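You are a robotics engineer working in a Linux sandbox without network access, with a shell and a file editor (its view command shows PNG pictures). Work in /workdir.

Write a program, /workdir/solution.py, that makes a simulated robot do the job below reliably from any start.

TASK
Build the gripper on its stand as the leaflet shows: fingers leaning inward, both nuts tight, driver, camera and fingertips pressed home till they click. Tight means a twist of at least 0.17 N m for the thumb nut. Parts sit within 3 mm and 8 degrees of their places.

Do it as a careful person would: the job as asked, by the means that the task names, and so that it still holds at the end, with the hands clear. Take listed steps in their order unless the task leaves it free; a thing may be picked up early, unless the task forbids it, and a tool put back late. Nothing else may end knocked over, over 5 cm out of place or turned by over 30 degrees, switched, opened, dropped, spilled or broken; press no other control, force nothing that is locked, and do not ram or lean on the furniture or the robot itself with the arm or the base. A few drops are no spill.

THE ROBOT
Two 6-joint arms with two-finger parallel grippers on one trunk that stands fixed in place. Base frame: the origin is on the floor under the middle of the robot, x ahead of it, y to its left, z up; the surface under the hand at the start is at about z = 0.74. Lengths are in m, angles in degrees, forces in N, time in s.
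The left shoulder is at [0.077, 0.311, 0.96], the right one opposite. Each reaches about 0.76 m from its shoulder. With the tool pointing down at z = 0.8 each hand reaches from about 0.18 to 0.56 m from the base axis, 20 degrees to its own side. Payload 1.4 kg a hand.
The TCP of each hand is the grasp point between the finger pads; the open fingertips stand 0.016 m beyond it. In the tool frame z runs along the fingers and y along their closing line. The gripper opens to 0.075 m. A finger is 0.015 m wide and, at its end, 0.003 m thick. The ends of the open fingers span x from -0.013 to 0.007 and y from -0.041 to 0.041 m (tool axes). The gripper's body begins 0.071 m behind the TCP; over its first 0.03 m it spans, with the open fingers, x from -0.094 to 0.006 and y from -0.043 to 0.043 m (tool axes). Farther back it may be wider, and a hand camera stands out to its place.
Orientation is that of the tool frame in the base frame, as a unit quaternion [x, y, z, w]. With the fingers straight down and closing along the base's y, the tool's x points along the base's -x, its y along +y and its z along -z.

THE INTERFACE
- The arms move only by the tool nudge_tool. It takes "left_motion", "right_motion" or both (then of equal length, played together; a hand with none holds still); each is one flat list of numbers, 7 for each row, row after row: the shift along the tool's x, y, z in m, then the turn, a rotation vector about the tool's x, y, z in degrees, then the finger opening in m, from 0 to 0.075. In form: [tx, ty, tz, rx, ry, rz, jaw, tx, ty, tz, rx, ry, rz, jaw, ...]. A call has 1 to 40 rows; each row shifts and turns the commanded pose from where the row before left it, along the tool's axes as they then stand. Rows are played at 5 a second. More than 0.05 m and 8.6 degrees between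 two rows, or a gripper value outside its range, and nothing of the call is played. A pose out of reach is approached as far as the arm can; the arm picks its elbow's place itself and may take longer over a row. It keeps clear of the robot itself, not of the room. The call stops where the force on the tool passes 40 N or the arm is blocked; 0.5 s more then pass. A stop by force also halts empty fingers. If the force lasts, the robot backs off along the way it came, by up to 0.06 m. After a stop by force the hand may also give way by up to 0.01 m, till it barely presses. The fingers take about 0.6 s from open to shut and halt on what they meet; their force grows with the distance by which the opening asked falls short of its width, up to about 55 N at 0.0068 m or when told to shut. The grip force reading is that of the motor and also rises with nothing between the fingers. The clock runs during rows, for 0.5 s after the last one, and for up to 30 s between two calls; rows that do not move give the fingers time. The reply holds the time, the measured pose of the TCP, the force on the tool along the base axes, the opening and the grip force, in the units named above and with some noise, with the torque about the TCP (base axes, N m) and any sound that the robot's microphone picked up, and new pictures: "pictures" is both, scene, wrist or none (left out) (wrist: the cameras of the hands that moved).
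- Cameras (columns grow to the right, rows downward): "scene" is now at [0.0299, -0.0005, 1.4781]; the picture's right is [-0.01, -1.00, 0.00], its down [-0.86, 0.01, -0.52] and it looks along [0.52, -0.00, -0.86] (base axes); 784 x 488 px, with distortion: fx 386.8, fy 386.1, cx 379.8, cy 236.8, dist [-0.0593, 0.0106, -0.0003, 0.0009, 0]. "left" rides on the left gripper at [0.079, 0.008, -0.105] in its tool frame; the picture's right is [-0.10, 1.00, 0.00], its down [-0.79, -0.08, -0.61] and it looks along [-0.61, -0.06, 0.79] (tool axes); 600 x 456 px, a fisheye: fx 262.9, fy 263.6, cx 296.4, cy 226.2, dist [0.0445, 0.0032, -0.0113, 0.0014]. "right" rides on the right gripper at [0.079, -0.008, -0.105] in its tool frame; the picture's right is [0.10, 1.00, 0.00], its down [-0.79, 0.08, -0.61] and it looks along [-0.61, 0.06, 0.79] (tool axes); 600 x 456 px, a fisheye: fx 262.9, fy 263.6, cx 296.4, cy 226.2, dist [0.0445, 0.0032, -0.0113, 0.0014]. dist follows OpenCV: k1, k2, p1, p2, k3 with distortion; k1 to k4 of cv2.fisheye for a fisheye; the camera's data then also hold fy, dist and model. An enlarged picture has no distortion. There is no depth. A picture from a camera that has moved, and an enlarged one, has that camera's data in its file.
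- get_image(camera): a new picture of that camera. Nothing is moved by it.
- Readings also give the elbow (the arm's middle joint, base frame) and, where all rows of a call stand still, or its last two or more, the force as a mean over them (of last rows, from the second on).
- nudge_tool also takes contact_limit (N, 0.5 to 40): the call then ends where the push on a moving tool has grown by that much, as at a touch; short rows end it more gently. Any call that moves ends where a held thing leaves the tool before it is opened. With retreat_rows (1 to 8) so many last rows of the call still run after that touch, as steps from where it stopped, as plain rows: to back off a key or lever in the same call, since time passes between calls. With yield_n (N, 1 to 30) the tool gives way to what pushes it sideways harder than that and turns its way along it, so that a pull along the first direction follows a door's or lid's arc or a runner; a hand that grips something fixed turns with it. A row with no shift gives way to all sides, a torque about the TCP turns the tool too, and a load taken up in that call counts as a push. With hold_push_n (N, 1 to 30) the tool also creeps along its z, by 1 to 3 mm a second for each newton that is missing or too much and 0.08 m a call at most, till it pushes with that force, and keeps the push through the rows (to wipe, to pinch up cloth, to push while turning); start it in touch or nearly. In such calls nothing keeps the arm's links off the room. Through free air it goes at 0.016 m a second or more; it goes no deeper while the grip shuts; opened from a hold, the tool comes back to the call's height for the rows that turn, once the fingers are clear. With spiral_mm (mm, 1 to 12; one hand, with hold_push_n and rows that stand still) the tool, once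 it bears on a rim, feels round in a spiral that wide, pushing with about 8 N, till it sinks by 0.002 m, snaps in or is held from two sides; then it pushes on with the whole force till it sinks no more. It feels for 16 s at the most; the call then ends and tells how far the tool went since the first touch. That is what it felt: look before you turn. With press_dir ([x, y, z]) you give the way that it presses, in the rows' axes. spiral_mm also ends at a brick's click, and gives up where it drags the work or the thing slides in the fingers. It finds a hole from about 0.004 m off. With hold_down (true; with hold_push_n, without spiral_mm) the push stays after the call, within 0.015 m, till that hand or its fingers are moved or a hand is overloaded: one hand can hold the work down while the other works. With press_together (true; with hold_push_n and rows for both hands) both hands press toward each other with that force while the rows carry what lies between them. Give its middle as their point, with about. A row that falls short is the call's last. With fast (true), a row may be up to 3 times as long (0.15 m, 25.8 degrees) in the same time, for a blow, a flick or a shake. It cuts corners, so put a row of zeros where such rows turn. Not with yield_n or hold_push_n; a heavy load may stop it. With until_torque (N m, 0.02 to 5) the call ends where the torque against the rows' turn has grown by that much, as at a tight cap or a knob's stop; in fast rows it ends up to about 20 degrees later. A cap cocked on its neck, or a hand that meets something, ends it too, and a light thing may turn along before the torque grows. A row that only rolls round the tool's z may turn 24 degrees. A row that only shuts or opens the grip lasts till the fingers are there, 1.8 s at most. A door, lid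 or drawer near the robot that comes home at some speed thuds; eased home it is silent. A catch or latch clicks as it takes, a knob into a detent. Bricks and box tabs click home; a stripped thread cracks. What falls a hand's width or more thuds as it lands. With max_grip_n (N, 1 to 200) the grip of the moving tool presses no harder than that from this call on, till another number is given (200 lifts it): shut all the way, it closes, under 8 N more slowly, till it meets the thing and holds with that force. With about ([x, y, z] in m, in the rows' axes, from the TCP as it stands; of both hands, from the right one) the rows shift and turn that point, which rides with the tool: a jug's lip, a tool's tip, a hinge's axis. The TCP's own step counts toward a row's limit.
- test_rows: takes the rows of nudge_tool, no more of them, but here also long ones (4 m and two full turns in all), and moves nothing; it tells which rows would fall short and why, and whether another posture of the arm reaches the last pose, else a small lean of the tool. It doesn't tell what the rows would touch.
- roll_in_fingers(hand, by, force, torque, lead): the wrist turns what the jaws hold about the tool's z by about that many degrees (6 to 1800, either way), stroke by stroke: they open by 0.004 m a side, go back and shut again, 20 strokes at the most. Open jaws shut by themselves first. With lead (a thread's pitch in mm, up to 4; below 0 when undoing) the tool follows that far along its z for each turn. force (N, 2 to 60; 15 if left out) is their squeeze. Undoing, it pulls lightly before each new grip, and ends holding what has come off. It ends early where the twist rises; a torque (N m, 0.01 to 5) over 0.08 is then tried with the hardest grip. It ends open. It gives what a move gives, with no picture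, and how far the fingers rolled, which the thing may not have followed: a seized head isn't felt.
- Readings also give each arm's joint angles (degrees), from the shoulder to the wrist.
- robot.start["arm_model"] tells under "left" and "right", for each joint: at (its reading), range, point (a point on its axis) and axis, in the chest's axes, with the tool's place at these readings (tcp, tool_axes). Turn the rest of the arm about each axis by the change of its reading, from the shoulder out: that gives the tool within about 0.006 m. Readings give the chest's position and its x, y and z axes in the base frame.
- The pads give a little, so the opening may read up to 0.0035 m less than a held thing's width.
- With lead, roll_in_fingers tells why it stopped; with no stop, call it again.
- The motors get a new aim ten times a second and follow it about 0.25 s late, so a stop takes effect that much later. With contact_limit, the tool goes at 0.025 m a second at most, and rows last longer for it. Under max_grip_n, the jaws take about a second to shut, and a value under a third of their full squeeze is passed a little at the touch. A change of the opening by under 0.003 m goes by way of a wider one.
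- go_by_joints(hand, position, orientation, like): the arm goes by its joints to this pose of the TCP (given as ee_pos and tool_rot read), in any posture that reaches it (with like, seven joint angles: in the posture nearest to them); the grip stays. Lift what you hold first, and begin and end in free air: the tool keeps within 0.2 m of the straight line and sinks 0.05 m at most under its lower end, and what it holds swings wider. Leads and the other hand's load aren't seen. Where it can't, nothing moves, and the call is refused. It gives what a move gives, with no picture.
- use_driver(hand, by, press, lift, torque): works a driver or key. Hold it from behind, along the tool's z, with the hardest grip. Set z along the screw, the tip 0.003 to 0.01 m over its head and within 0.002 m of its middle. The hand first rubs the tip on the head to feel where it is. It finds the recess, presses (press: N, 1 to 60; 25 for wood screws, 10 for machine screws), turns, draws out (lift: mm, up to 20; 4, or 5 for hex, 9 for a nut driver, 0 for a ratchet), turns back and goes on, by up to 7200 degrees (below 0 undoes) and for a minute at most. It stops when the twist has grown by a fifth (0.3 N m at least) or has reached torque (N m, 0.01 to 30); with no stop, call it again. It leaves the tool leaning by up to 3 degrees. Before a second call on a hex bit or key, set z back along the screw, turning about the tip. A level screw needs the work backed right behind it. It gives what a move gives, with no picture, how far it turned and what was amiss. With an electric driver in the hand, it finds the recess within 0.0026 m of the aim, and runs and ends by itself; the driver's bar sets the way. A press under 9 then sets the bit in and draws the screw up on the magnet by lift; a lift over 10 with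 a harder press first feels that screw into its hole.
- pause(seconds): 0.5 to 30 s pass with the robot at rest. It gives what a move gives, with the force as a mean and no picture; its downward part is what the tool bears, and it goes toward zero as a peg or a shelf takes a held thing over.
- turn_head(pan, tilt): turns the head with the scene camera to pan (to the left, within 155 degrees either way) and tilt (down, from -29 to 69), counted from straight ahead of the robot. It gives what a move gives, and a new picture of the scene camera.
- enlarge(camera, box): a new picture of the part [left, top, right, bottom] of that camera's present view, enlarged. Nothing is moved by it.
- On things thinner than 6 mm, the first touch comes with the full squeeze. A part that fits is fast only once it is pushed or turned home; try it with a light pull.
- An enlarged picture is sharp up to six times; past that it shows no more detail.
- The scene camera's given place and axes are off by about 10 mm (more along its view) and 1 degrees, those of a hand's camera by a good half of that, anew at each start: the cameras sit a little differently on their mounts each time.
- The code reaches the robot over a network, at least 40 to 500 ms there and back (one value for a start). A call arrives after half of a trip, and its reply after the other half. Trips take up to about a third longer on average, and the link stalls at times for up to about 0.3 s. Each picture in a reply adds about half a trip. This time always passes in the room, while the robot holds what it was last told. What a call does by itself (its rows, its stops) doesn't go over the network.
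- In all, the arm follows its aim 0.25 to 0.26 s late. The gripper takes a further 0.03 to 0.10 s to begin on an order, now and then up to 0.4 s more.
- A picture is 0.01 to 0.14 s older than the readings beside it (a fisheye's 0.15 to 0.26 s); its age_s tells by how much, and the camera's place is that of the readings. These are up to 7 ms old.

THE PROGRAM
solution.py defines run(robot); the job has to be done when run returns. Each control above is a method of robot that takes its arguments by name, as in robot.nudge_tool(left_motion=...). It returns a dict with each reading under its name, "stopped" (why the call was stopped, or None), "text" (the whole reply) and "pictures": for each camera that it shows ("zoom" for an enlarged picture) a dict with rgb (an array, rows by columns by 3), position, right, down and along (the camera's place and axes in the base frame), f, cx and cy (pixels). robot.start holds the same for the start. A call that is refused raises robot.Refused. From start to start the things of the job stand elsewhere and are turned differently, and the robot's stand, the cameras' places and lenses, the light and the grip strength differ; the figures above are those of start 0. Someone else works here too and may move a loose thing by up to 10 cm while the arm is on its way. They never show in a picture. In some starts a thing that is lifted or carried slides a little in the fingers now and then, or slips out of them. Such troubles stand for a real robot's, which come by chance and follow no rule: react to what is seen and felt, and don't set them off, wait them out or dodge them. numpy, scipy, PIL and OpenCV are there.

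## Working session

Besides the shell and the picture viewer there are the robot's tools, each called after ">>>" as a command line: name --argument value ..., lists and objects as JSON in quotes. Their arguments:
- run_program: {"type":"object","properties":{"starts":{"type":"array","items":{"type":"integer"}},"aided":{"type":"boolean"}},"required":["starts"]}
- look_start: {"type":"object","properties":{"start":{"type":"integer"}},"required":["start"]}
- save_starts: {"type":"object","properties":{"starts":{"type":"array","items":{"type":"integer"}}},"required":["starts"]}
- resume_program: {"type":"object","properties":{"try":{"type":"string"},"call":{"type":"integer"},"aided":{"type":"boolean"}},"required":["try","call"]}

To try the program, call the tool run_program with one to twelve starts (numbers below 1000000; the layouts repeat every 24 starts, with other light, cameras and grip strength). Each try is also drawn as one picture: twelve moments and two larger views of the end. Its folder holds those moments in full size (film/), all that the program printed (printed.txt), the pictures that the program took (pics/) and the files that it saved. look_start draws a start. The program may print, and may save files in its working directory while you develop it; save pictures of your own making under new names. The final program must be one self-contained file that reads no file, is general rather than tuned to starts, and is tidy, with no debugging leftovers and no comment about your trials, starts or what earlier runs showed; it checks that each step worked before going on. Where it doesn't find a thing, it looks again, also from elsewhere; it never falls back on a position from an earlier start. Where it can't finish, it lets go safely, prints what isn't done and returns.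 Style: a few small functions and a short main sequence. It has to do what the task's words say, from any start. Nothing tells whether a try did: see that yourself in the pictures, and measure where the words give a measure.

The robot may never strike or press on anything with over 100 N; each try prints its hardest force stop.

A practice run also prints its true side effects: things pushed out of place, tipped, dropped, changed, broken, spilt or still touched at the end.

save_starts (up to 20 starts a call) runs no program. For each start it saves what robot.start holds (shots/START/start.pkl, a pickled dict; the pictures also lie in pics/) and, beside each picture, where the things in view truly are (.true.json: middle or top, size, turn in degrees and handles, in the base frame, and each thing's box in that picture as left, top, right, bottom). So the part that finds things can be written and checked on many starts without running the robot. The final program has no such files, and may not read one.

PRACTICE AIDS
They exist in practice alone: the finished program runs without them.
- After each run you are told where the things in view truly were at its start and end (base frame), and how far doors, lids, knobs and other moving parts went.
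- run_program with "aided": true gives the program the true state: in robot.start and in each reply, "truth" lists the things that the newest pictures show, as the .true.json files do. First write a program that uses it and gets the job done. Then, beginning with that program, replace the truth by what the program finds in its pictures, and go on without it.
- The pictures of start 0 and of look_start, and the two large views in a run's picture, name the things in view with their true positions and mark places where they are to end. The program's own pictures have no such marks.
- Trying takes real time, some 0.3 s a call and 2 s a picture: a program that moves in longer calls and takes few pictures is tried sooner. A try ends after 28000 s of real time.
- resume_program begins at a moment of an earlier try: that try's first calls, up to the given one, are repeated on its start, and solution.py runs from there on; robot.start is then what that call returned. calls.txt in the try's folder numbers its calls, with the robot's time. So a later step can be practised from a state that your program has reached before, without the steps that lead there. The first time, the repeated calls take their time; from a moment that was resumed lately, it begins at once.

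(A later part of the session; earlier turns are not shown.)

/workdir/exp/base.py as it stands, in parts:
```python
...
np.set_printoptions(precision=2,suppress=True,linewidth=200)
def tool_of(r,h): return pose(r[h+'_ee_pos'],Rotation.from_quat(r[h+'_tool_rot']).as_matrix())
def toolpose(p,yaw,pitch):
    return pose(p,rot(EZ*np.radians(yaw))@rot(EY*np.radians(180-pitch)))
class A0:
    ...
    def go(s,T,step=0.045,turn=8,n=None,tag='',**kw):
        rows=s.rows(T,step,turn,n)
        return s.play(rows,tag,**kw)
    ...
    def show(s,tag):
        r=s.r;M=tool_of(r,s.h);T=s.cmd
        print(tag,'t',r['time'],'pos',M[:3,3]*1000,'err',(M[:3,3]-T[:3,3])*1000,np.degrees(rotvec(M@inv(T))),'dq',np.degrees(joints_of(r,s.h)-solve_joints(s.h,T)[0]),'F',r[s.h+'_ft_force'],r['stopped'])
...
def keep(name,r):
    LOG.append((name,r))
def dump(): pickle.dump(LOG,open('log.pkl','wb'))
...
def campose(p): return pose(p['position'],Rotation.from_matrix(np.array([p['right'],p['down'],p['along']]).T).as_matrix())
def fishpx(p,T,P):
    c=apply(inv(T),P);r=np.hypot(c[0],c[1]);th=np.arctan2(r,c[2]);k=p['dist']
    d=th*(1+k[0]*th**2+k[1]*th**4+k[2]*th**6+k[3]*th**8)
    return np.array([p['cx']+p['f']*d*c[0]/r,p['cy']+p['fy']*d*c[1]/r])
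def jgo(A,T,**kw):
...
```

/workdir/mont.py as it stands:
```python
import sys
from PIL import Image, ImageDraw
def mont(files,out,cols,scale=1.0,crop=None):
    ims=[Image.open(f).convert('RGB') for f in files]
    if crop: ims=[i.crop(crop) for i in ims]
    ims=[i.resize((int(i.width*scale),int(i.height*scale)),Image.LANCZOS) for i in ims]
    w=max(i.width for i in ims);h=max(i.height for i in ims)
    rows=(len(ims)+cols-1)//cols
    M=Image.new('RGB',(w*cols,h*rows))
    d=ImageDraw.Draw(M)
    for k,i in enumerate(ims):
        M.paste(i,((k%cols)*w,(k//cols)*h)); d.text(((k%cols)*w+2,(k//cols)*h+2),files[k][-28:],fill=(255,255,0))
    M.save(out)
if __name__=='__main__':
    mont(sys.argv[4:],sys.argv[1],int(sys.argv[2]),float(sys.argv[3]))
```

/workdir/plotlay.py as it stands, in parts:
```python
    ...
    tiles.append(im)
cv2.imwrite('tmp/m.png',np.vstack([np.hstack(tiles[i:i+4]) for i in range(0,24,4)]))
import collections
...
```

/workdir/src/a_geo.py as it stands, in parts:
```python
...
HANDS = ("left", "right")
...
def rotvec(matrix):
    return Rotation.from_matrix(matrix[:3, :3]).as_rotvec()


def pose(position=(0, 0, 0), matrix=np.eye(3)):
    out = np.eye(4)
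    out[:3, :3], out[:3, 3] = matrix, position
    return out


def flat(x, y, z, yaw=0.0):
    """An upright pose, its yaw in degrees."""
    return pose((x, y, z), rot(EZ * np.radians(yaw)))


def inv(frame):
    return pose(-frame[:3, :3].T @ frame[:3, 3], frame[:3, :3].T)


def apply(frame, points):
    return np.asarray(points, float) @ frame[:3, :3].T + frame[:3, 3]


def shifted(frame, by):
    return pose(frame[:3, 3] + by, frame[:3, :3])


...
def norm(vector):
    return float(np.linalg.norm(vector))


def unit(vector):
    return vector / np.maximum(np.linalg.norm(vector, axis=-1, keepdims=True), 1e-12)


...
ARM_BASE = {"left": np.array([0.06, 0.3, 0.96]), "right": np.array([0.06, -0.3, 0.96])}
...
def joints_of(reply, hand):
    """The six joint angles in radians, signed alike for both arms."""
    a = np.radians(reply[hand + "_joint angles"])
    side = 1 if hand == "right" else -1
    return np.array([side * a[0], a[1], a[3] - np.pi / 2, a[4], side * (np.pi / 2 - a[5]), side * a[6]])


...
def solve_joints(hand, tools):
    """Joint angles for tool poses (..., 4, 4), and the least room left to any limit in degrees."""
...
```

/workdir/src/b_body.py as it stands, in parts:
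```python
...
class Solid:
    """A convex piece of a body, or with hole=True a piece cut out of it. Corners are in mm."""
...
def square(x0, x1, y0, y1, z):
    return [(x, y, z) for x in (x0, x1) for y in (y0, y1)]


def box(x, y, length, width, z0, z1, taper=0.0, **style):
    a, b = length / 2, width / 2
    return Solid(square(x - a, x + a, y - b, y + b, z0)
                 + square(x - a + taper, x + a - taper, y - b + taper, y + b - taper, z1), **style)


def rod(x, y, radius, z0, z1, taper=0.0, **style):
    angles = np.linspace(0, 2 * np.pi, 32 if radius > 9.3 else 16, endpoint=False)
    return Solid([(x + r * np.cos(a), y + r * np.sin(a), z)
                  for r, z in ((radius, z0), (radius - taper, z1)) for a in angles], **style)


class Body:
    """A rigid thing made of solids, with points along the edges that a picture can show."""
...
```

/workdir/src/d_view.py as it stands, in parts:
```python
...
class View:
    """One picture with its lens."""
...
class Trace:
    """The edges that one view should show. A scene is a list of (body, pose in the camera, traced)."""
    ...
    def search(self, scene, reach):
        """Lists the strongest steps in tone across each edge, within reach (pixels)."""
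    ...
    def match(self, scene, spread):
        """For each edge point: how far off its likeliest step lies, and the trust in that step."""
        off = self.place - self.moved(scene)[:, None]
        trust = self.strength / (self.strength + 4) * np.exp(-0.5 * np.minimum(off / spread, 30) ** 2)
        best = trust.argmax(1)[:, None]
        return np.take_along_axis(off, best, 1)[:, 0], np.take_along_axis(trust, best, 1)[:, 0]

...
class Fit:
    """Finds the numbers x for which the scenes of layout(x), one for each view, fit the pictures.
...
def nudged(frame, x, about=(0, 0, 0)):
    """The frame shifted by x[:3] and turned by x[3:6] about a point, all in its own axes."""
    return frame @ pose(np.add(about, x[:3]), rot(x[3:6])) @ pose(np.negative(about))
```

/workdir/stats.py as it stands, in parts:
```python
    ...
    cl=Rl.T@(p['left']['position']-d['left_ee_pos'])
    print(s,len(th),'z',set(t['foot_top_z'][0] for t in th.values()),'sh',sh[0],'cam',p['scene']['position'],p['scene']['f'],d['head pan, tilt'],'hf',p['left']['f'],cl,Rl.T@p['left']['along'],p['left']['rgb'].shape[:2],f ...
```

```bash
cd /workdir && cat > pm.py <<'EOF'
"""parametric models for offline measuring"""
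import json,os,pickle,sys,time
exec(open('src/a_geo.py').read());exec(open('src/b_body.py').read());PIXEL_SHIFT=0.5;exec(open('src/d_view.py').read())
np.set_printoptions(precision=2,suppress=True,linewidth=200)
VAL=json.load(open('params.json')) if os.path.exists('params.json') else {}
USED=[]
def maker(name):
    def P(k,v):
        k=name+'.'+k
        if k not in USED: USED.append(k)
        return VAL.setdefault(k,v)
    return P
def m_stand(P):
    zb,zd,zp=P('zb',9),P('zd',26),P('zp',70);by=P('by',-9);b=P('bev',0.8)
    S=[box(0,by,190,P('bw',120),0,zb,bevel=P('bbev',1)),rod(0,0,P('rdisc',36),zb,P('zdisc',17.5)),box(0,0,P('dl',150),P('dw',54),P('zd0',18),zd,bevel=b)]
    for s in(-1,1):
        S+=[box(s*P('px',66),0,P('pl',18),P('pw',30),zd,zp,bevel=b),rod(s*P('sx',66),0,P('sr',3),zp,P('sz',105)),rod(s*P('sx',66),0,P('sr',3),P('sz',105),P('sz1',106),P('st',1))]
        S+=[rod(s*P('scx',84),by+t*P('scy',49),P('scr',4),zb,zb+P('sch',1.2),P('sct',1)) for t in(-1,1)]
    zc=P('zc',36);c=P('cch',1.5)
    S+=[rod(0,0,P('cr',20),zd,zc),rod(0,0,P('ci',16.5),zd,zc-P('cchz',1.5),hole=True),rod(0,0,P('ci',16.5),zc-P('cchz',1.5),zc,-c,hole=True)]
    for n,x,y,l,w,z0,z1 in(('d',P('dx',-36),0,23,47,zd,34),('k',0,P('ky',-44),51,29,P('kz',42),50)):
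        z1=P(n+'z1',z1);il,iw=P(n+'il',l-6),P(n+'iw',w-6);c=P(n+'ch',1.2);cz=P(n+'chz',1.2)
        S+=[box(x,y,P(n+'ol',l),P(n+'ow',w),z0,z1),box(x,y,il,iw,z0,z1-cz,hole=True),box(x,y,il,iw,z1-cz,z1,-c,hole=True)]
    S+=[box(0,P('ky',-44),P('kl',52),P('kw',30),zb,P('kz',42),bevel=b)]
    return S
def m_motor(P):
    r=P('r',16);z=P('z',44);zb=P('zb',47);zc=P('zc',48)
    return [rod(0,0,r,0,P('zm',28)),rod(0,0,r-.07,P('zm',28),z,bevel=P('bev',.4)),rod(0,0,P('rb',6),z,zb),rod(0,0,P('rb',6),zb,zc,P('bt',1)),rod(0,0,P('rs',3),zc,P('zs',63)),rod(0,0,P('rs',3),P('zs',63),64,P('st',1))]
def m_channel(P):
    h=P('h',16);f=P('f',5)
    return [box(0,0,150,P('w',56),0,h,bevel=P('bev',.4)),box(0,0,P('il',110),P('iw',44),f,h,hole=True),rod(0,0,P('rc',6.5),0,f,hole=True)]+[rod(s*P('hx',66),0,P('hr',3.5),0,h,hole=True) for s in(-1,1)]
def m_cover(P):
    h=P('h',8)
    return [box(0,0,150,P('w',56),0,h),rod(0,0,P('rc',7.5),0,h,hole=True)]+[rod(s*P('hx',66),0,P('hr',3.5),0,h,hole=True) for s in(-1,1)]+[box(s*P('sx',36),0,P('sl',32),P('sw',18),0,h,hole=True) for s in(-1,1)]
def m_pinion(P):
    S=[rod(0,0,P('rr',7.6),0,P('zr',9)),rod(0,0,P('r',7),P('zr',9),P('z',21)),rod(0,0,P('r',7),P('z',21),22,P('t',1)),rod(0,0,P('ri',3.3),0,22,hole=True)]
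    for k in range(10):
        a=36*k+P('ph',0);h=P('h',9);c=P('c',1.5);r1=P('r1',11.8)
        pts=[(r,s*w,z) for r,w in((7,P('w0',1.6)),(P('rm',10),P('wm',1.4)),(r1,P('w1',.5))) for s in(-1,1) for z in(0,h-c)]+[(7,0,h),(P('r2',10.5),0,h)]
        S.append(Solid(apply(flat(0,0,0,a),pts)))
    return S
def m_slider(P):
    h=P('h',10);l=P('l',16);w=P('w',41);yb=P('yb',13.5);x0=l/2-56
    S=[box(0,0,l,w,0,h,bevel=P('bev',.5)),box(P('pgx',0),P('pgy',0),P('pl',12),P('pw',17),h,P('pz',33.5)),box(P('pgx',0),P('pgy',0),P('pl',12),P('pw',17),P('pz',33.5),P('top',35),P('pt',1.5)),
       Solid(square(x0,-l/2,yb,w/2,0)+square(x0,-l/2,yb,w/2,h),bevel=P('bev',.5))]
    for k in range(6):
        x=P('t0',-12.5)-k*P('pitch',6.283);c=P('c',1.5);yt=P('yt',9)
        S.append(Solid([(x+s*a,y,z) for y,a in((yb,P('w0',2.2)),(yt,P('w1',.6))) for s in(-1,1) for z in(P('c0',1.5),h-c)]+[(x+s*a,y,z) for y,a in((yb,P('w2',1)),(P('y2',10.5),.1)) for s in(-1,1) for z in(0,h)]))
    return S
def m_nut(P):
    return [rod(0,0,P('rc',8),0,P('zc',3)),rod(0,0,11.9,P('zc',3),P('h',14)),rod(0,0,P('ri',3.2),0,P('h',14),hole=True)]
def m_finger(P):
    zb=P('zb',20);zt=P('zt',56);x=P('x',-14);a=P('a',9);b=P('b',11);c=P('c',6);d=P('d',9)
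    return [box(0,0,P('l',20),26,0,zb),Solid(square(-a,P('a1',9),-b,b,zb)+square(x-c,x+P('c1',6),-d,d,zt)),box(x,0,P('pl',8),P('pw',12),zt,P('pz',66.5)),box(x,0,P('pl',8),P('pw',12),P('pz',66.5),P('top',67.6),P('pt',1.1))]
def m_fingertip(P):
    l,w=P('l',14.5),21
    return [box(0,0,l,w,0,P('z',21)),Solid(square(-l/2,l/2,-w/2,w/2,P('z',21))+square(-P('a',4),P('a',4),-P('b',9),P('b',9),P('h',26)))]
def m_driver(P):
    return [box(0,0,P('l',16),40,0,P('z',28),bevel=P('bev',.8))]+[box(0,(k-2.5)*P('p',6),P('fl',13),P('fw',1.6),P('z',28),P('h',33)) for k in range(6)]
def m_camera(P):
    return [box(0,0,44,P('w',22),0,P('z',26),bevel=P('bev',.8))]+[rod(s*P('x',11),0,P('r',6),P('z',26),P('h',28.6)) for s in(-1,1)]
def build(n,step=1.3): return Body(globals()['m_'+n](maker(n)),step)
NAMES='stand motor channel cover pinion slider nut finger fingertip driver camera'.split()
def truthpose(t,B):
    n=t['name'].split()[-1];T=flat(*t['centre'],t['yaw']);T=T@pose(-B[n].middle);T[2,3]=t['foot_top_z'][0];return n,T
def draw(view,scene,zoom=1,crop=False,flip=False):
    tr=Trace(view,scene);im=view.rgb.copy()
    if len(tr.owner)==0: return im
    tr.search(scene,2.5);off,_=tr.match(scene,.8);px=tr.origin;o=np.zeros(2)
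    if crop:
        lo=np.maximum(px.min(0)-15,0).astype(int);hi=(px.max(0)+15).astype(int);im=im[lo[1]:hi[1],lo[0]:hi[0]];o=lo;zoom=crop/max(im.shape[:2])
    im=cv2.resize(im,None,fx=zoom,fy=zoom,interpolation=cv2.INTER_CUBIC)
    im=(255*(im/255.)**.75).astype(np.uint8)
    for p,e in zip(px,off):
        q=(p-o+.5)*zoom-.5;cv2.circle(im,(int(round(q[0])),int(round(q[1]))),1 if zoom>1.7 else 0,(0,255,0) if abs(e)<.8 else (255,0,0),-1)
    return im[::-1,::-1] if flip else im
def sheet(ims,cols,out='tmp/m.png',labels=None):
    h=max(i.shape[0] for i in ims);w=max(i.shape[1] for i in ims);M=np.zeros((h*((len(ims)+cols-1)//cols),w*cols,3),np.uint8)
    for k,i in enumerate(ims):
        M[k//cols*h:k//cols*h+i.shape[0],k%cols*w:k%cols*w+i.shape[1]]=i
        if labels: cv2.putText(M,str(labels[k]),(k%cols*w+3,k//cols*h+14),0,.45,(255,255,0))
    cv2.imwrite(out,M[...,::-1])
def tool_of(r,h): return pose(r[h+'_ee_pos'],Rotation.from_quat(r[h+'_tool_rot']).as_matrix())
D=np.radians(1)
def locate(view,cam,world,dp,dr,reach,sweep):
    lay=lambda x:[[(b,inv(nudged(cam,x))@T,True) for b,T in world]]
    f=Fit([view],lay,[dp]*3+[dr*D]*3,reach,sweep);return nudged(cam,f.x),f
EOF
cat > t1.py <<'EOF'
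exec(open('pm.py').read())
t=time.time();B={n:build(n) for n in NAMES};print(time.time()-t,{n:len(b.points) for n,b in B.items()})
L=pickle.load(open('runs/006_start7/log.pkl','rb'))
world=[(B[n],T) for n,T in (truthpose(t,B) for t in L[1][1]['truth'] if t['name']!='leaflet')]
v=View(L[1][1]['pictures']['scene'])
t=time.time();cam,f=locate(v,v.told,world,.01,1,8,15);print(time.time()-t,f.quality,f.x[:3]*1000,f.x[3:]/D)
ims=[draw(v,f.layout(f.x)[0],1.2)]
v=View(L[2][1]['pictures']['zoom'])
best=None
for yaw in range(-100,-80,4):
    T0=flat(.44,-.05,.74,yaw)
    f=Fit([v],lambda x:[[(B['stand'],inv(cam)@T0@flat(x[0],x[1],0,x[2]),True)]],[.02,.02,4],12,50)
    print(yaw,f.quality,f.x*[1000,1000,1])
    if best is None or f.quality>best[0]: best=(f.quality,T0@flat(f.x[0],f.x[1],0,f.x[2]))
ims.append(draw(v,[(B['stand'],inv(cam)@best[1],True)],1.2))
pickle.dump((cam,best[1]),open('tmp/s7.pkl','wb'))
sheet(ims,2)
EOF
python3 t1.py
```

```text
0.8109743595123291 {'stand': 6134, 'motor': 1728, 'channel': 1316, 'cover': 1144, 'pinion': 958, 'slider': 1004, 'nut': 512, 'finger': 576, 'fingertip': 286, 'driver': 616, 'camera': 476}
0.2601356506347656 0.8433809819763829 [ -3.18 -11.88 -16.79] [-0.38  0.25  0.07]
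-100 0.23378702962369896 [ 1.28 -5.45  1.23]
-96 0.2976 [ 0.09 -5.97  2.28]
-92 0.44400474871389 [-0.16 -4.71  1.93]
-88 0.46025437201907793 [-0.55 -4.78 -1.79]
-84 0.25957275292220877 [-1.57 -5.96 -1.97]
```

View /workdir/tmp/m.png

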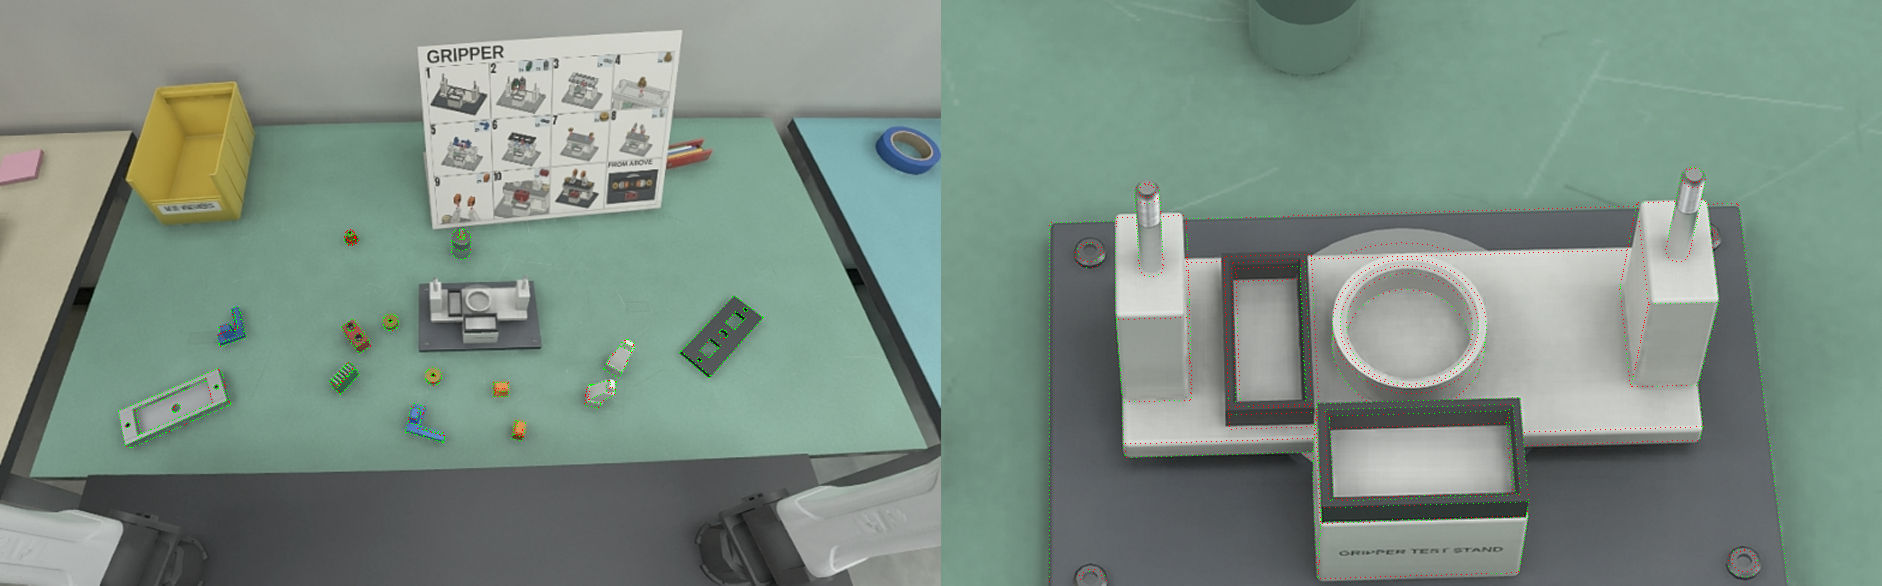

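```bash
cd /workdir && cat > t2.py <<'EOF'
exec(open('pm.py').read())
VAL['stand.rdisc']=39;VAL['stand.zd0']=19
B={n:build(n) for n in NAMES}
L=pickle.load(open('runs/006_start7/log.pkl','rb'))
cam,ST=pickle.load(open('tmp/s7.pkl','rb'))
W=[truthpose(t,B) for t in L[1][1]['truth'] if t['name']!='leaflet']+[('stand',ST)]
world=[(B[n],T) for n,T in W]
obs=[];err={};arm=[]
for i,(n,r) in enumerate(L):
    if n[:2]=='s_': obs.append((i,n,r['pictures']['zoom'],cam))
    if n[:2]=='f_':
        h=list(r['pictures'])[0];v=View(r['pictures'][h])
        res=[locate(v,v.told@E,world,.01,3,10,30) for E in (np.eye(4),err.get(h,np.eye(4)))]
        c,f=max(res,key=lambda a:a[1].quality)
        if f.quality>.5: err[h]=inv(v.told)@c;arm.append((h,joints_of(r,h),tool_of(r,h),v.told,c))
        print(i,n,h,round(f.quality,2),len(f.traces[0].owner),(c[:3,3]-v.told[:3,3])*1000,rotvec(c@inv(v.told))/D,joints_of(r,h)/D)
    if n[:2]=='z_' and f.quality>.5: obs.append((i,n,r['pictures']['zoom'],c))
pickle.dump((W,obs,arm),open('tmp/obs7.pkl','wb'))
json.dump(VAL,open('params.json','w'))
EOF
time python3 t2.py
```

```text
16 f_stand left 0.61 1772 [1.48 7.54 3.2 ] [ 0.24 -1.26 -0.47] [-44.3   7.8  46.1 -20.6   0.9  -0.3]
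18 f_stand left 0.6 1800 [-2.48  7.83  0.03] [ 0.71 -1.52 -0.12] [-53.6  38.2 -10.3  38.1  35.5 -51.9]
20 f_stand left 0.61 2000 [4.47 0.79 5.09] [ 0.17 -0.79 -0.18] [-33.6  35.4  -6.1  36.3 -34.7  51. ]
22 f_channel left 0.69 595 [-7.85 -1.55  2.23] [ 1.4  -1.13 -0.39] [  2.6   2.   50.6  34.6  47.5 -86. ]
24 f_channel left 0.58 1817 [-0.03  5.28  3.87] [-0.14 -1.26  0.16] [ 47.1  -1.2  53.9  34.  -47.5  85.8]
26 f_channel left 0.59 1048 [-0.85  2.02  2.94] [ 2.06 -1.37 -0.36] [24.  27.  14.7 48.3 -0.4 -0.6]
28 f_pinion left 0.55 393 [-0.09  7.33  2.9 ] [ 0.13 -1.64 -0.62] [-15.7  31.9  21.1 -14.9   0.7  -0.6]
30 f_pinion left 0.66 337 [-12.49   4.61   5.36] [ 0.5  -1.53 -1.02] [-22.7  60.2 -39.1  54.9  39.3 -67.4]
32 f_pinion left 0.64 1692 [6.04 1.95 6.52] [ 0.11 -0.52 -0.4 ] [ -6.6  55.7 -31.4  50.7 -39.4  66.7]
34 f_slider left 0.69 2094 [3.94 7.41 3.4 ] [ 0.19 -1.33 -0.53] [-56.1 -13.   69.  -17.8   1.2  -0.4]
36 f_slider left 0.59 2403 [-2.75  8.56  1.75] [ 0.57 -1.25 -0.43] [-68.3  14.   30.   36.   40.7 -74.8]
38 f_slider left 0.63 1562 [ 5.37 -0.91  5.64] [ 0.09 -0.58 -0.39] [-41.3  11.1  33.4  35.  -40.4  73.6]
40 f_slider left 0.59 2842 [7.66 1.15 0.34] [-0.19 -0.96 -0.08] [-55.1  46.2 -21.2  69.9  -1.5   1.6]
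42 f_slider left 0.72 574 [-5.12  6.54  5.58] [ 0.34 -1.08  0.15] [  6.2  -1.2  62.5 -22.3  -1.3  -0.7]
44 f_slider left 0.72 750 [-8.38  4.19  6.48] [ 0.31 -0.62 -0.53] [ -5.3  21.7  22.   34.8  38.3 -71.5]
46 f_slider left 0.62 1807 [1.79 4.5  4.75] [-0.28 -1.04  0.17] [ 19.1  20.6  24.6  35.3 -42.   73.7]
48 f_slider left 0.69 937 [-0.46  7.18  4.15] [ 0.47 -1.79  0.04] [  6.2  58.7 -41.1  78.3  -3.3   2.9]
50 f_driver left 0.71 2052 [0.75 8.79 3.28] [ 0.1  -1.36 -0.01] [-27.1 -26.9  76.3 -12.8  -6.3   1.9]
52 f_driver left 0.65 1951 [-4.05  7.86  4.1 ] [ 0.61 -1.01 -0.2 ] [-43.9   2.6  41.5  31.6  38.2 -71.6]
54 f_driver left 0.7 1980 [5.88 1.4  6.61] [ 0.02 -0.8  -0.21] [-12.5   5.3  39.6  39.4 -44.2  83.5]
56 f_driver left 0.66 2828 [5.78 5.2  1.52] [-0.19 -1.18 -0.11] [-30.7  36.4  -6.8  64.4  -2.5   2.6]
58 f_camera left 0.67 1978 [1.25 8.33 4.7 ] [ 0.24 -1.17 -0.2 ] [-25.2  -6.2  63.4 -20.6  -5.    0.9]
60 f_camera left 0.55 1676 [-3.89  5.42  4.62] [ 1.02 -0.76  0.14] [-38.2  16.   25.4  32.7  37.3 -69. ]
62 f_camera left 0.71 1892 [5.58 2.72 7.  ] [ 0.06 -0.77 -0.09] [-13.2  17.5  24.8  38.  -43.9  77.7]
64 f_camera left 0.66 2429 [5.44 5.79 2.33] [-0.02 -0.96 -0.17] [-27.1  49.1 -31.7  70.5  -2.9   2.7]
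66 f_stand right 0.66 2127 [  6.33 -11.42  -5.11] [-1.68  0.84  2.04] [ 35.5  -5.6  59.2 -20.1  -1.2   0.8]
68 f_stand right 0.59 2356 [ 8.05 -5.72 -5.83] [0.28 0.99 1.71] [ 22.6  23.2  13.3  30.3  35.3 -53. ]
70 f_stand right 0.46 1941 [ -4.2  -10.31  -8.53] [-1.65 -0.05  0.81] [ 45.6  26.    9.1  32.3 -35.6  53.9]
72 f_stand right 0.55 3069 [10.77 -1.61 -4.04] [-0.54  1.97  1.75] [ 42.   41.3 -20.   67.6   6.3 -81.1]
74 f_stand right 0.63 2418 [-5.78 -2.12 -1.48] [-0.45  1.51  1.77] [ 25.8  46.2 -27.7  70.7  -6.5  81.3]
76 f_cover right 0.93 475 [-2.32 -3.3  -5.93] [0.04 1.45 1.51] [-21.4  -3.4  74.2 -38.2  -1.7   1.5]
78 f_cover right 0.75 1853 [ 5.67 -3.37 -4.6 ] [ 1.3  -0.2   1.24] [-38.3  17.   34.3  28.1  46.5 -75.1]
80 f_cover right 0.87 482 [-5.92  4.22 -1.46] [1.23 2.24 1.3 ] [ -7.8  19.7  30.   30.4 -46.5  75.9]
82 f_finger right 0.61 2296 [-0.93 -8.93 -2.58] [-0.77  1.32  1.84] [ 20.6 -32.8  73.5  11.4 -10.4  15.3]
84 f_finger right 0.74 2331 [-2.61 -8.83 -3.53] [-0.77  1.09  1.99] [ 18.3 -37.7  57.3  31.8  -9.   13.4]
86 f_finger right 0.7 781 [-4.02  1.66  1.72] [0.32 1.34 1.39] [ 20.1  -3.5  24.8  77.8 -11.1 117.3]
88 f_finger right 0.67 2684 [-0.24 -5.78  2.08] [ 1.23 -0.18  0.79] [-3.6 20.3 15.2 69.6 25.6 22.4]
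90 f_finger right 0.69 1384 [-6.35 -4.29 -5.66] [-0.84  1.21  1.76] [ 20.4 -34.8  57.8  41.8 -20.7  64.5]
92 f_finger right 0.72 2206 [ 1.11 -5.31 -5.42] [0.7  0.05 1.31] [-15.  -30.8  62.6  30.1  37.1 -21.3]
94 f_finger right 0.71 712 [-5.92  1.56  3.62] [1.31 0.26 1.34] [  6.2  -0.1  32.6  69.3 -11.3 113.6]
96 f_finger right 0.66 2463 [-0.65 -4.87  2.27] [ 1.45 -0.57  0.78] [-18.1  24.8  16.5  69.1  23.9  18.7]
98 f_nut right 0.74 337 [-1.1  -9.87 -1.97] [-1.46  2.07  1.24] [ 28.1   5.9  28.9   2.3 -11.3  33.3]
real	0m22.883s
user	0m23.426s
sys	0m0.270s
```

```bash
cd /workdir && cat >> exp/base.py <<'EOF'
def jabs(A,T):
    A.r=A.robot.go_by_joints(hand=A.h,position=[float(v) for v in T[:3,3]],orientation=[float(v) for v in Rotation.from_matrix(T[:3,:3]).as_quat()]);A.cmd=T;A.show('abs');return A.r
def zoomat(robot,cam,p,P,half):
    T=campose(p)
    if cam=='scene':
        uv=cv2.projectPoints(apply(inv(T),P)[None],np.zeros(3),np.zeros(3),np.array([[p['f'],0,p['cx']],[0,p['fy'],p['cy']],[0,0,1]]),p['dist'])[0].ravel();k=1.6
    else: uv=fishpx(p,T,P);k=1
    H,W=p['rgb'].shape[:2];w=p['f']*half/norm(P-T[:3,3])
    box=[int(np.clip(uv[0]-w*k,0,W-20)),int(np.clip(uv[1]-w,0,H-20)),int(np.clip(uv[0]+w*k,20,W)),int(np.clip(uv[1]+w,20,H))]
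    r=robot.enlarge(camera=cam,box=box);r['box']=box;r['hand']=cam;return r
EOF
cat > exp/e3.py <<'EOF'
def run(robot):
    try: run2(robot)
    finally: dump()
def run2(robot):
    arms={h:A0(robot,h) for h in HANDS}
    home={'left':toolpose([0.12,0.55,1.0],75,0),'right':toolpose([0.12,-0.55,1.0],-75,0)}
    for h in HANDS: jgo(arms[h],home[h])
    keep('start',robot.start)
    r=robot.get_image(camera='scene');keep('scene',r)
    truth=r['truth'];sp=r['pictures']['scene']
    S=np.array([0.44,-0.05,0.78])
    for t in truth:
        if t['name']!='leaflet': keep('s_'+t['name'].split()[-1],zoomat(robot,'scene',sp,np.array(t['centre']),.08))
    keep('s_stand',zoomat(robot,'scene',sp,S,.11))
    for h in HANDS:
        A=arms[h];X=inv(tool_of(robot.start,h))@campose(robot.start['pictures'][h])
        for t in truth:
            name=t['name'].split()[-1];P=np.array(t['centre'])
            if name not in('fingertip','nut','motor','finger','pinion') or (P[1]>-0.02)!=(h=='left'): continue
            v=P-ARM_BASE[h];az0=np.degrees(np.arctan2(v[1],v[0]))
            for daz,el,d in [(0,30,.18),(60,40,.16),(-60,40,.16),(0,85,.19)]:
                az=az0+daz
                for pitch in (52-el+22,52-el+30,52-el+36):
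                    C=P-d*np.array([np.cos(np.radians(az))*np.cos(np.radians(el)),np.sin(np.radians(az))*np.cos(np.radians(el)),-np.sin(np.radians(el))])
                    T=toolpose([0,0,0],az,pitch);T[:3,3]=C-T[:3,:3]@X[:3,3]
                    def clear(p): return p[0]>.22 and p[2]>(0.89 if norm((p-S)[:2])<0.13 else 0.832)
                    if solve_joints(h,T)[1]>4 and clear(T[:3,3]) and clear(C): break
                else: continue
                U=shifted(T,[0,0,max(0,0.92-min(T[2,3],(T@X)[2,3]))])
                while solve_joints(h,U)[1]<3: U=shifted(U,-0.003*unit(U[:3,3]+[0,0,.2]-ARM_BASE[h]))
                try:
                    jabs(A,U);jabs(A,T)
                    r=A.go(T,n=4,pictures='wrist');keep('f_'+name,r)
                    keep('z_'+name,zoomat(robot,h,r['pictures'][h],P,norm(t['size'])/2+.014));jabs(A,U)
                except robot.Refused as e: print('refused',e)
        jabs(A,home[h])
    A,O=arms['left'],arms['right']
    for yaw,opos,oyaw,op in ((0,[.40,-.02,.95],90,60),(-60,[.36,-.02,.95],60,60),(70,[.40,-.02,.95],90,60)):
        try:
            jabs(A,toolpose([.38,.12,.88],yaw,10));jabs(O,toolpose(opos,oyaw,op))
        except robot.Refused as e: print('refused',e);continue
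        for jaw in (.075,.03,0.0):
            A.jaw=jaw;r=A.go(A.cmd,n=6,pictures='wrist');keep('g_own',r)
            P=A.cmd[:3,3]
            keep('g_ownz',zoomat(robot,'left',r['pictures']['left'],P,.05))
            keep('g_scene',zoomat(robot,'scene',sp,P+[0,0,.06],.12))
            r=robot.get_image(camera='right');keep('g_other',r)
            keep('g_otherz',zoomat(robot,'right',r['pictures']['right'],P+[0,0,.03],.07))
        jabs(O,toolpose([.38,-.2,1.0],30,20))
EOF
cat src/a_geo.py exp/base.py exp/e3.py > solution.py; python3 - <<'EOF'
import pickle,numpy as np,cv2
d=pickle.load(open('shots/3/start.pkl','rb'));p=d['pictures']['scene']
u,v=(310)/.8,(460-304)/.8
r=p['right']*(u-p['cx'])/p['f']+p['down']*(v-p['cy'])/p['fy']+p['along'];print(p['position']+r*(0.765-p['position'][2])/r[2])
EOF
```

```text
[ 0.46047326 -0.11356618  0.765     ]
```

>>> run_program --starts '[3]' --aided true

```text
start 3: the program ran to its end; ended at 239 s after 174 calls; force stops 2, the hardest at 173 N; side effects: none; picture: runs/007_start3/film.png
truly, at the start (base frame, m): gear motor middle [0.606, 0.063, 0.772], turned -32.0 degrees; guide channel middle [0.358, 0.288, 0.748], turned 128.0 degrees; pinion middle [0.588, -0.254, 0.751], turned 10.0 degrees; slotted cover middle [0.314, -0.319, 0.744], turned 70.0 degrees; toothed slider middle [0.483, 0.087, 0.757], turned -76.0 degrees; gripper finger middle [0.412, -0.392, 0.774], turned -149.0 degrees; toothed slider middle [0.49, 0.368, 0.757], turned -171.0 degrees; gripper finger middle [0.404, -0.247, 0.774], turned -37.0 degrees; motor driver middle [0.343, 0.151, 0.756], turned -64.0 degrees; thumb nut middle [0.369, 0.063, 0.747], turned -174.0 degrees; rubber fingertip middle [0.382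, -0.063, 0.753], turned 163.0 degrees; thumb nut middle [0.504, -0.343, 0.747], turned 64.0 degrees; rubber fingertip middle [0.347, -0.468, 0.753], turned 94.0 degrees; palm camera middle [0.501, 0.207, 0.754], turned 147.0 degrees
truly, at the end (base frame, m): gear motor middle [0.606, 0.063, 0.772], turned -32.0 degrees; guide channel middle [0.358, 0.288, 0.748], turned 128.0 degrees; pinion middle [0.588, -0.254, 0.751], turned 10.0 degrees; slotted cover middle [0.314, -0.319, 0.744], turned 70.0 degrees; toothed slider middle [0.483, 0.087, 0.757], turned -76.0 degrees; gripper finger middle [0.412, -0.392, 0.774], turned -149.0 degrees; toothed slider middle [0.49, 0.368, 0.757], turned -171.0 degrees; gripper finger middle [0.404, -0.247, 0.774], turned -37.0 degrees; motor driver middle [0.343, 0.151, 0.756], turned -64.0 degrees; thumb nut middle [0.369, 0.063, 0.747], turned -174.0 degrees; rubber fingertip middle [0.382, -0.063, 0.753], turned 163.0 degrees; thumb nut middle [0.504, -0.343, 0.747], turned 64.0 degrees; rubber fingertip middle [0.347, -0.468, 0.753], turned 94.0 degrees; palm camera middle [0.501, 0.207, 0.754], turned 147.0 degrees; leaflet middle [0.75, -0.072, 0.873], turned -92.0 degrees
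```

```bash
cd /workdir; rm tmp/v/*; python3 - <<'EOF'
import pickle
from PIL import Image
L=pickle.load(open('runs/007_start3/log.pkl','rb'))
for i,(n,r) in enumerate(L):
    if n[:2] in('z_','s_','g_'):
        im=Image.fromarray(list(r['pictures'].values())[0]['rgb'])
        (im.rotate(180) if n[0]!='s' and n!='g_scene' else im).save(f'tmp/v/{i:03d}_{n}.png')
print([f'{i}{n}' for i,(n,r) in enumerate(L) if n[0] in 'zg'])
EOF
grep refused runs/007*/out.txt
```

```text
['18z_motor', '20z_motor', '22z_nut', '24z_nut', '26z_pinion', '28z_pinion', '30z_finger', '32z_finger', '34z_finger', '36z_finger', '38z_finger', '40z_finger', '42z_finger', '44z_finger', '46z_nut', '48z_nut', '50z_nut', '52z_fingertip', '54z_fingertip', '56z_fingertip', '57g_own', '58g_ownz', '59g_scene', '60g_other', '61g_otherz', '62g_own', '63g_ownz', '64g_scene', '65g_other', '66g_otherz', '67g_own', '68g_ownz', '69g_scene', '70g_other', '71g_otherz', '72g_own', '73g_ownz', '74g_scene', '75g_other', '76g_otherz', '77g_own', '78g_ownz', '79g_scene', '80g_other', '81g_otherz', '82g_own', '83g_ownz', '84g_scene', '85g_other', '86g_otherz', '87g_own', '88g_ownz', '89g_scene', '90g_other', '91g_otherz', '92g_own', '93g_ownz', '94g_scene', '95g_other', '96g_otherz', '97g_own', '98g_ownz', '99g_scene', '100g_other', '101g_otherz']
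```

```bash
cd /workdir && grep -n -B2 -v 'None$' runs/007*/out.txt | cut -c1-260; python3 mont.py tmp/m.png 4 0.62 tmp/v/0{52,54,46,59,60,61,68,74,75,76,89,91}*
```

```text
9- t 32.2 pos [598.1  54.8 862.2] err [-0.43  1.88 -1.87] [0.51 0.45 0.38] dq [ 0.02  0.64 -1.1   1.    0.46 -0.12] F [7.6, -2.9, -0.9] None
10-abs t 34.5 pos [592.7  57.6 918.8] err [ 7.33 -1.36  2.71] [-0.24 -1.71  0.43] dq [-0.01  0.27 -0.57 -1.65  0.45 -0.4 ] F [4.5, -0.8, 1.0] None
11:abs t 38.3 pos [ 318.4   93.2 1044.1] err [-26.56  22.56 124.1 ] [ -2.29 -30.84  -0.06] dq [-10.24 -28.58   9.31  -7.04  17.32  14.05] F [-1.5, -0.8, -1.7] stopped (left hand): the force on the tool passed its limit at 173 N (the readings are from after the
12:abs t 40.0 pos [343.2  90.6 920.5] err [-1.76 19.96 85.06] [  9.   -14.44  -0.7 ] dq [ -5.04 -20.26  -0.44  14.28  12.82  11.05] F [1.9, -1.3, -1.1] stopped (left hand): the force on the tool passed its limit at 172 N (the readings are from after the stop) 
```

View /workdir/tmp/m.png

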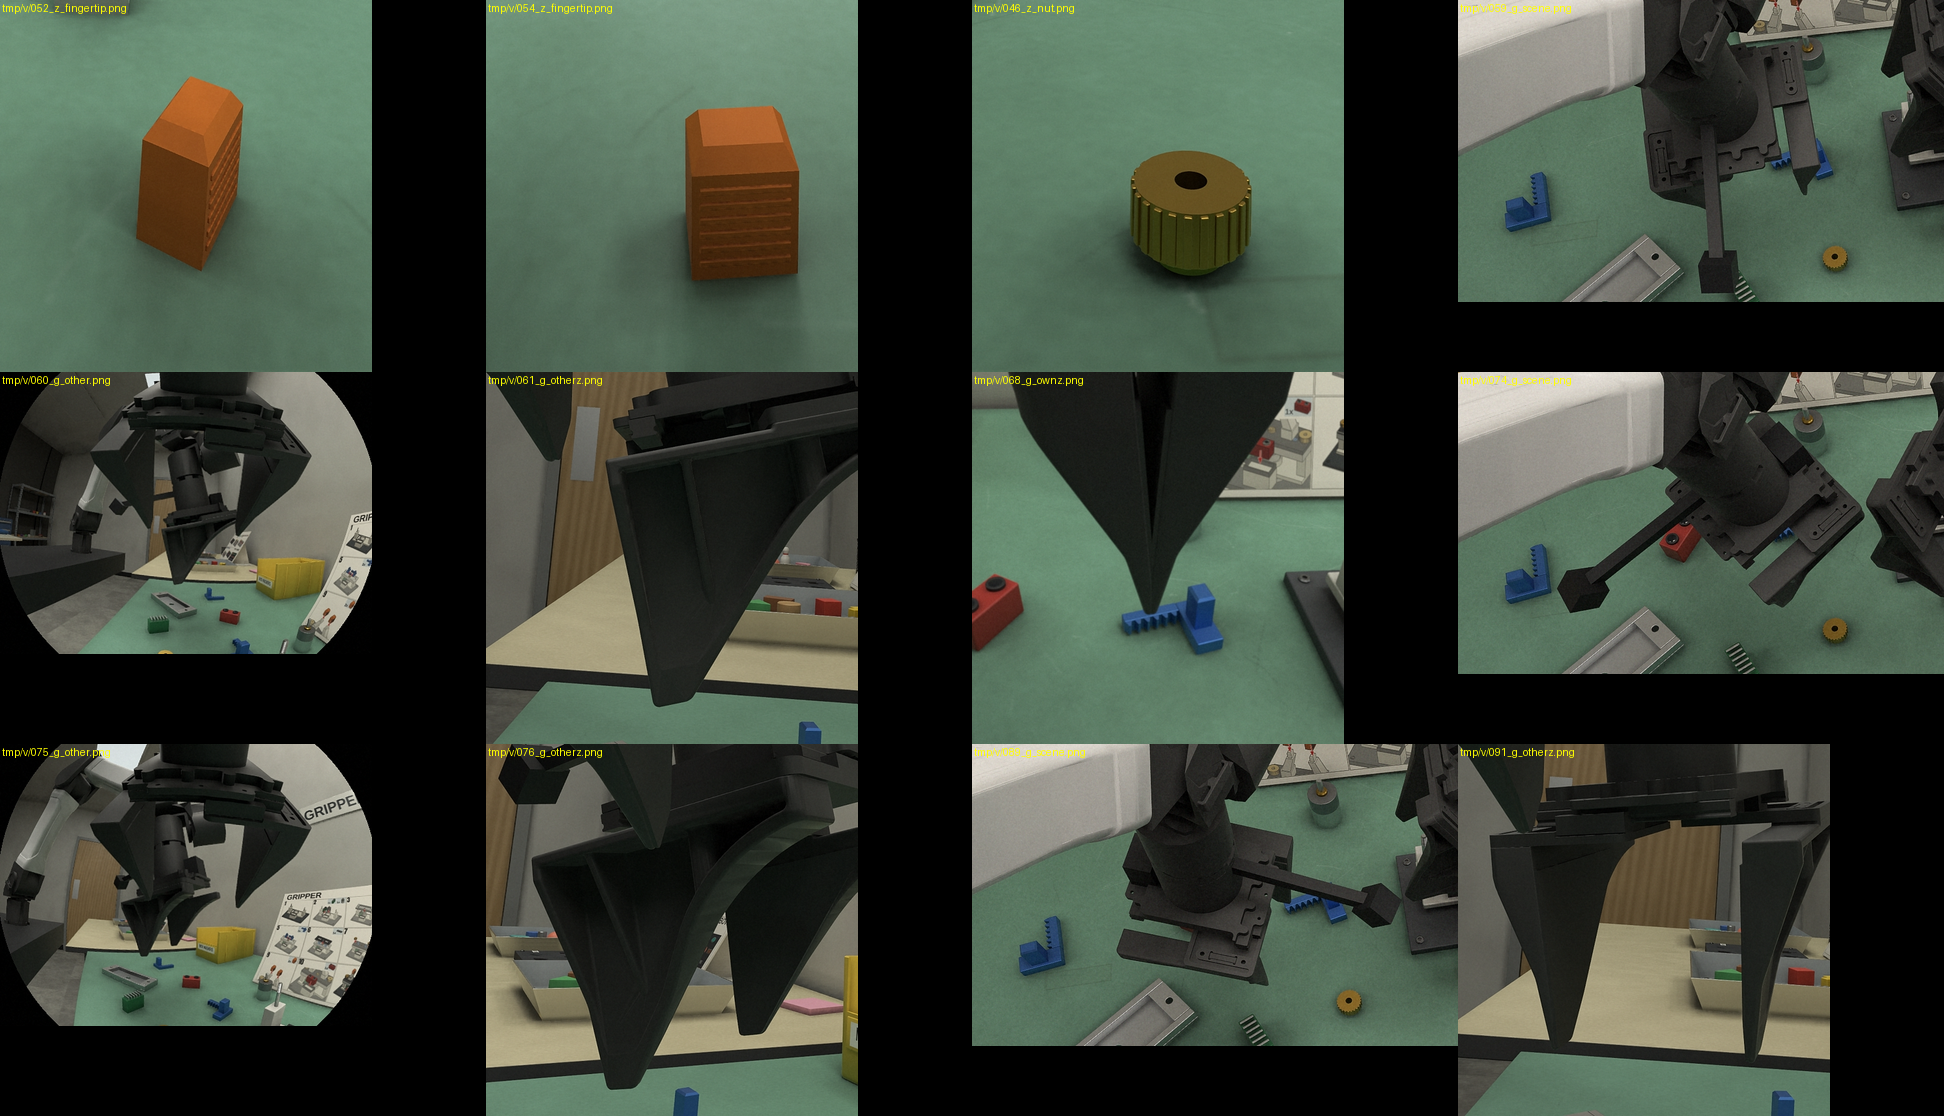

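```bash
cd /workdir && sed -n '11,15p' runs/007*/out.txt | cut -c1-420; cat > t3.py <<'EOF'
exec(open('pm.py').read())
L=pickle.load(open('runs/007_start3/log.pkl','rb'))
for i in (19,21,23): print(L[i][0],joints_of(L[i][1],'left')/D,L[i][1]['time'],L[i][1]['left_ee_pos'],L[i][1]['pictures']['left']['position'])
sheet([L[i][1]['pictures']['left']['rgb'][::-1,::-1] for i in (21,23)]+[L[1][1]['pictures']['scene']['rgb']],3)
EOF
python3 t3.py
```

```text
abs t 38.3 pos [ 318.4   93.2 1044.1] err [-26.56  22.56 124.1 ] [ -2.29 -30.84  -0.06] dq [-10.24 -28.58   9.31  -7.04  17.32  14.05] F [-1.5, -0.8, -1.7] stopped (left hand): the force on the tool passed its limit at 173 N (the readings are from after the stop) (hand on the robot's body); the commanded pose is now the measured one
abs t 40.0 pos [343.2  90.6 920.5] err [-1.76 19.96 85.06] [  9.   -14.44  -0.7 ] dq [ -5.04 -20.26  -0.44  14.28  12.82  11.05] F [1.9, -1.3, -1.1] stopped (left hand): the force on the tool passed its limit at 172 N (the readings are from after the stop) (hand on the robot's body); the commanded pose is now the measured one
 t 41.8 pos [343.4  85.  921.2] err [-1.56 14.36 85.76] [  8.03 -13.88  -2.17] dq [ -4.74 -19.86  -1.24  14.68  10.92  11.15] F [-4.4, 3.1, -1.8] None
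abs t 44.0 pos [351.6  72.1 924. ] err [6.64 1.46 4.  ] [ 0.57 -2.79  0.45] dq [-0.14 -0.18  0.51 -2.14  1.82  1.45] F [-4.5, 2.8, -1.6] None
abs t 45.5 pos [368.9  57.9 918.6] err [ 9.59  2.87 -1.4 ] [ 1.52 -1.05  3.56] dq [ 0.05 -0.44  0.6  -2.88  2.92 -3.68] F [-4.8, 1.0, 0.0] None
f_motor [-16.2  72.1 -66.1  61.3 -42.8  57.8] 32.2 [0.5981, 0.0548, 0.8622] [0.59 0.19 0.87]
f_nut [-44.1 -12.3  58.8 -14.9  12.4  10. ] 41.8 [0.3434, 0.085, 0.9212] [0.25 0.18 0.91]
f_nut [-25.9  22.1  28.4  20.2 -44.5  62.7] 48.6 [0.3588, 0.0563, 0.8397] [0.38 0.19 0.85]
```

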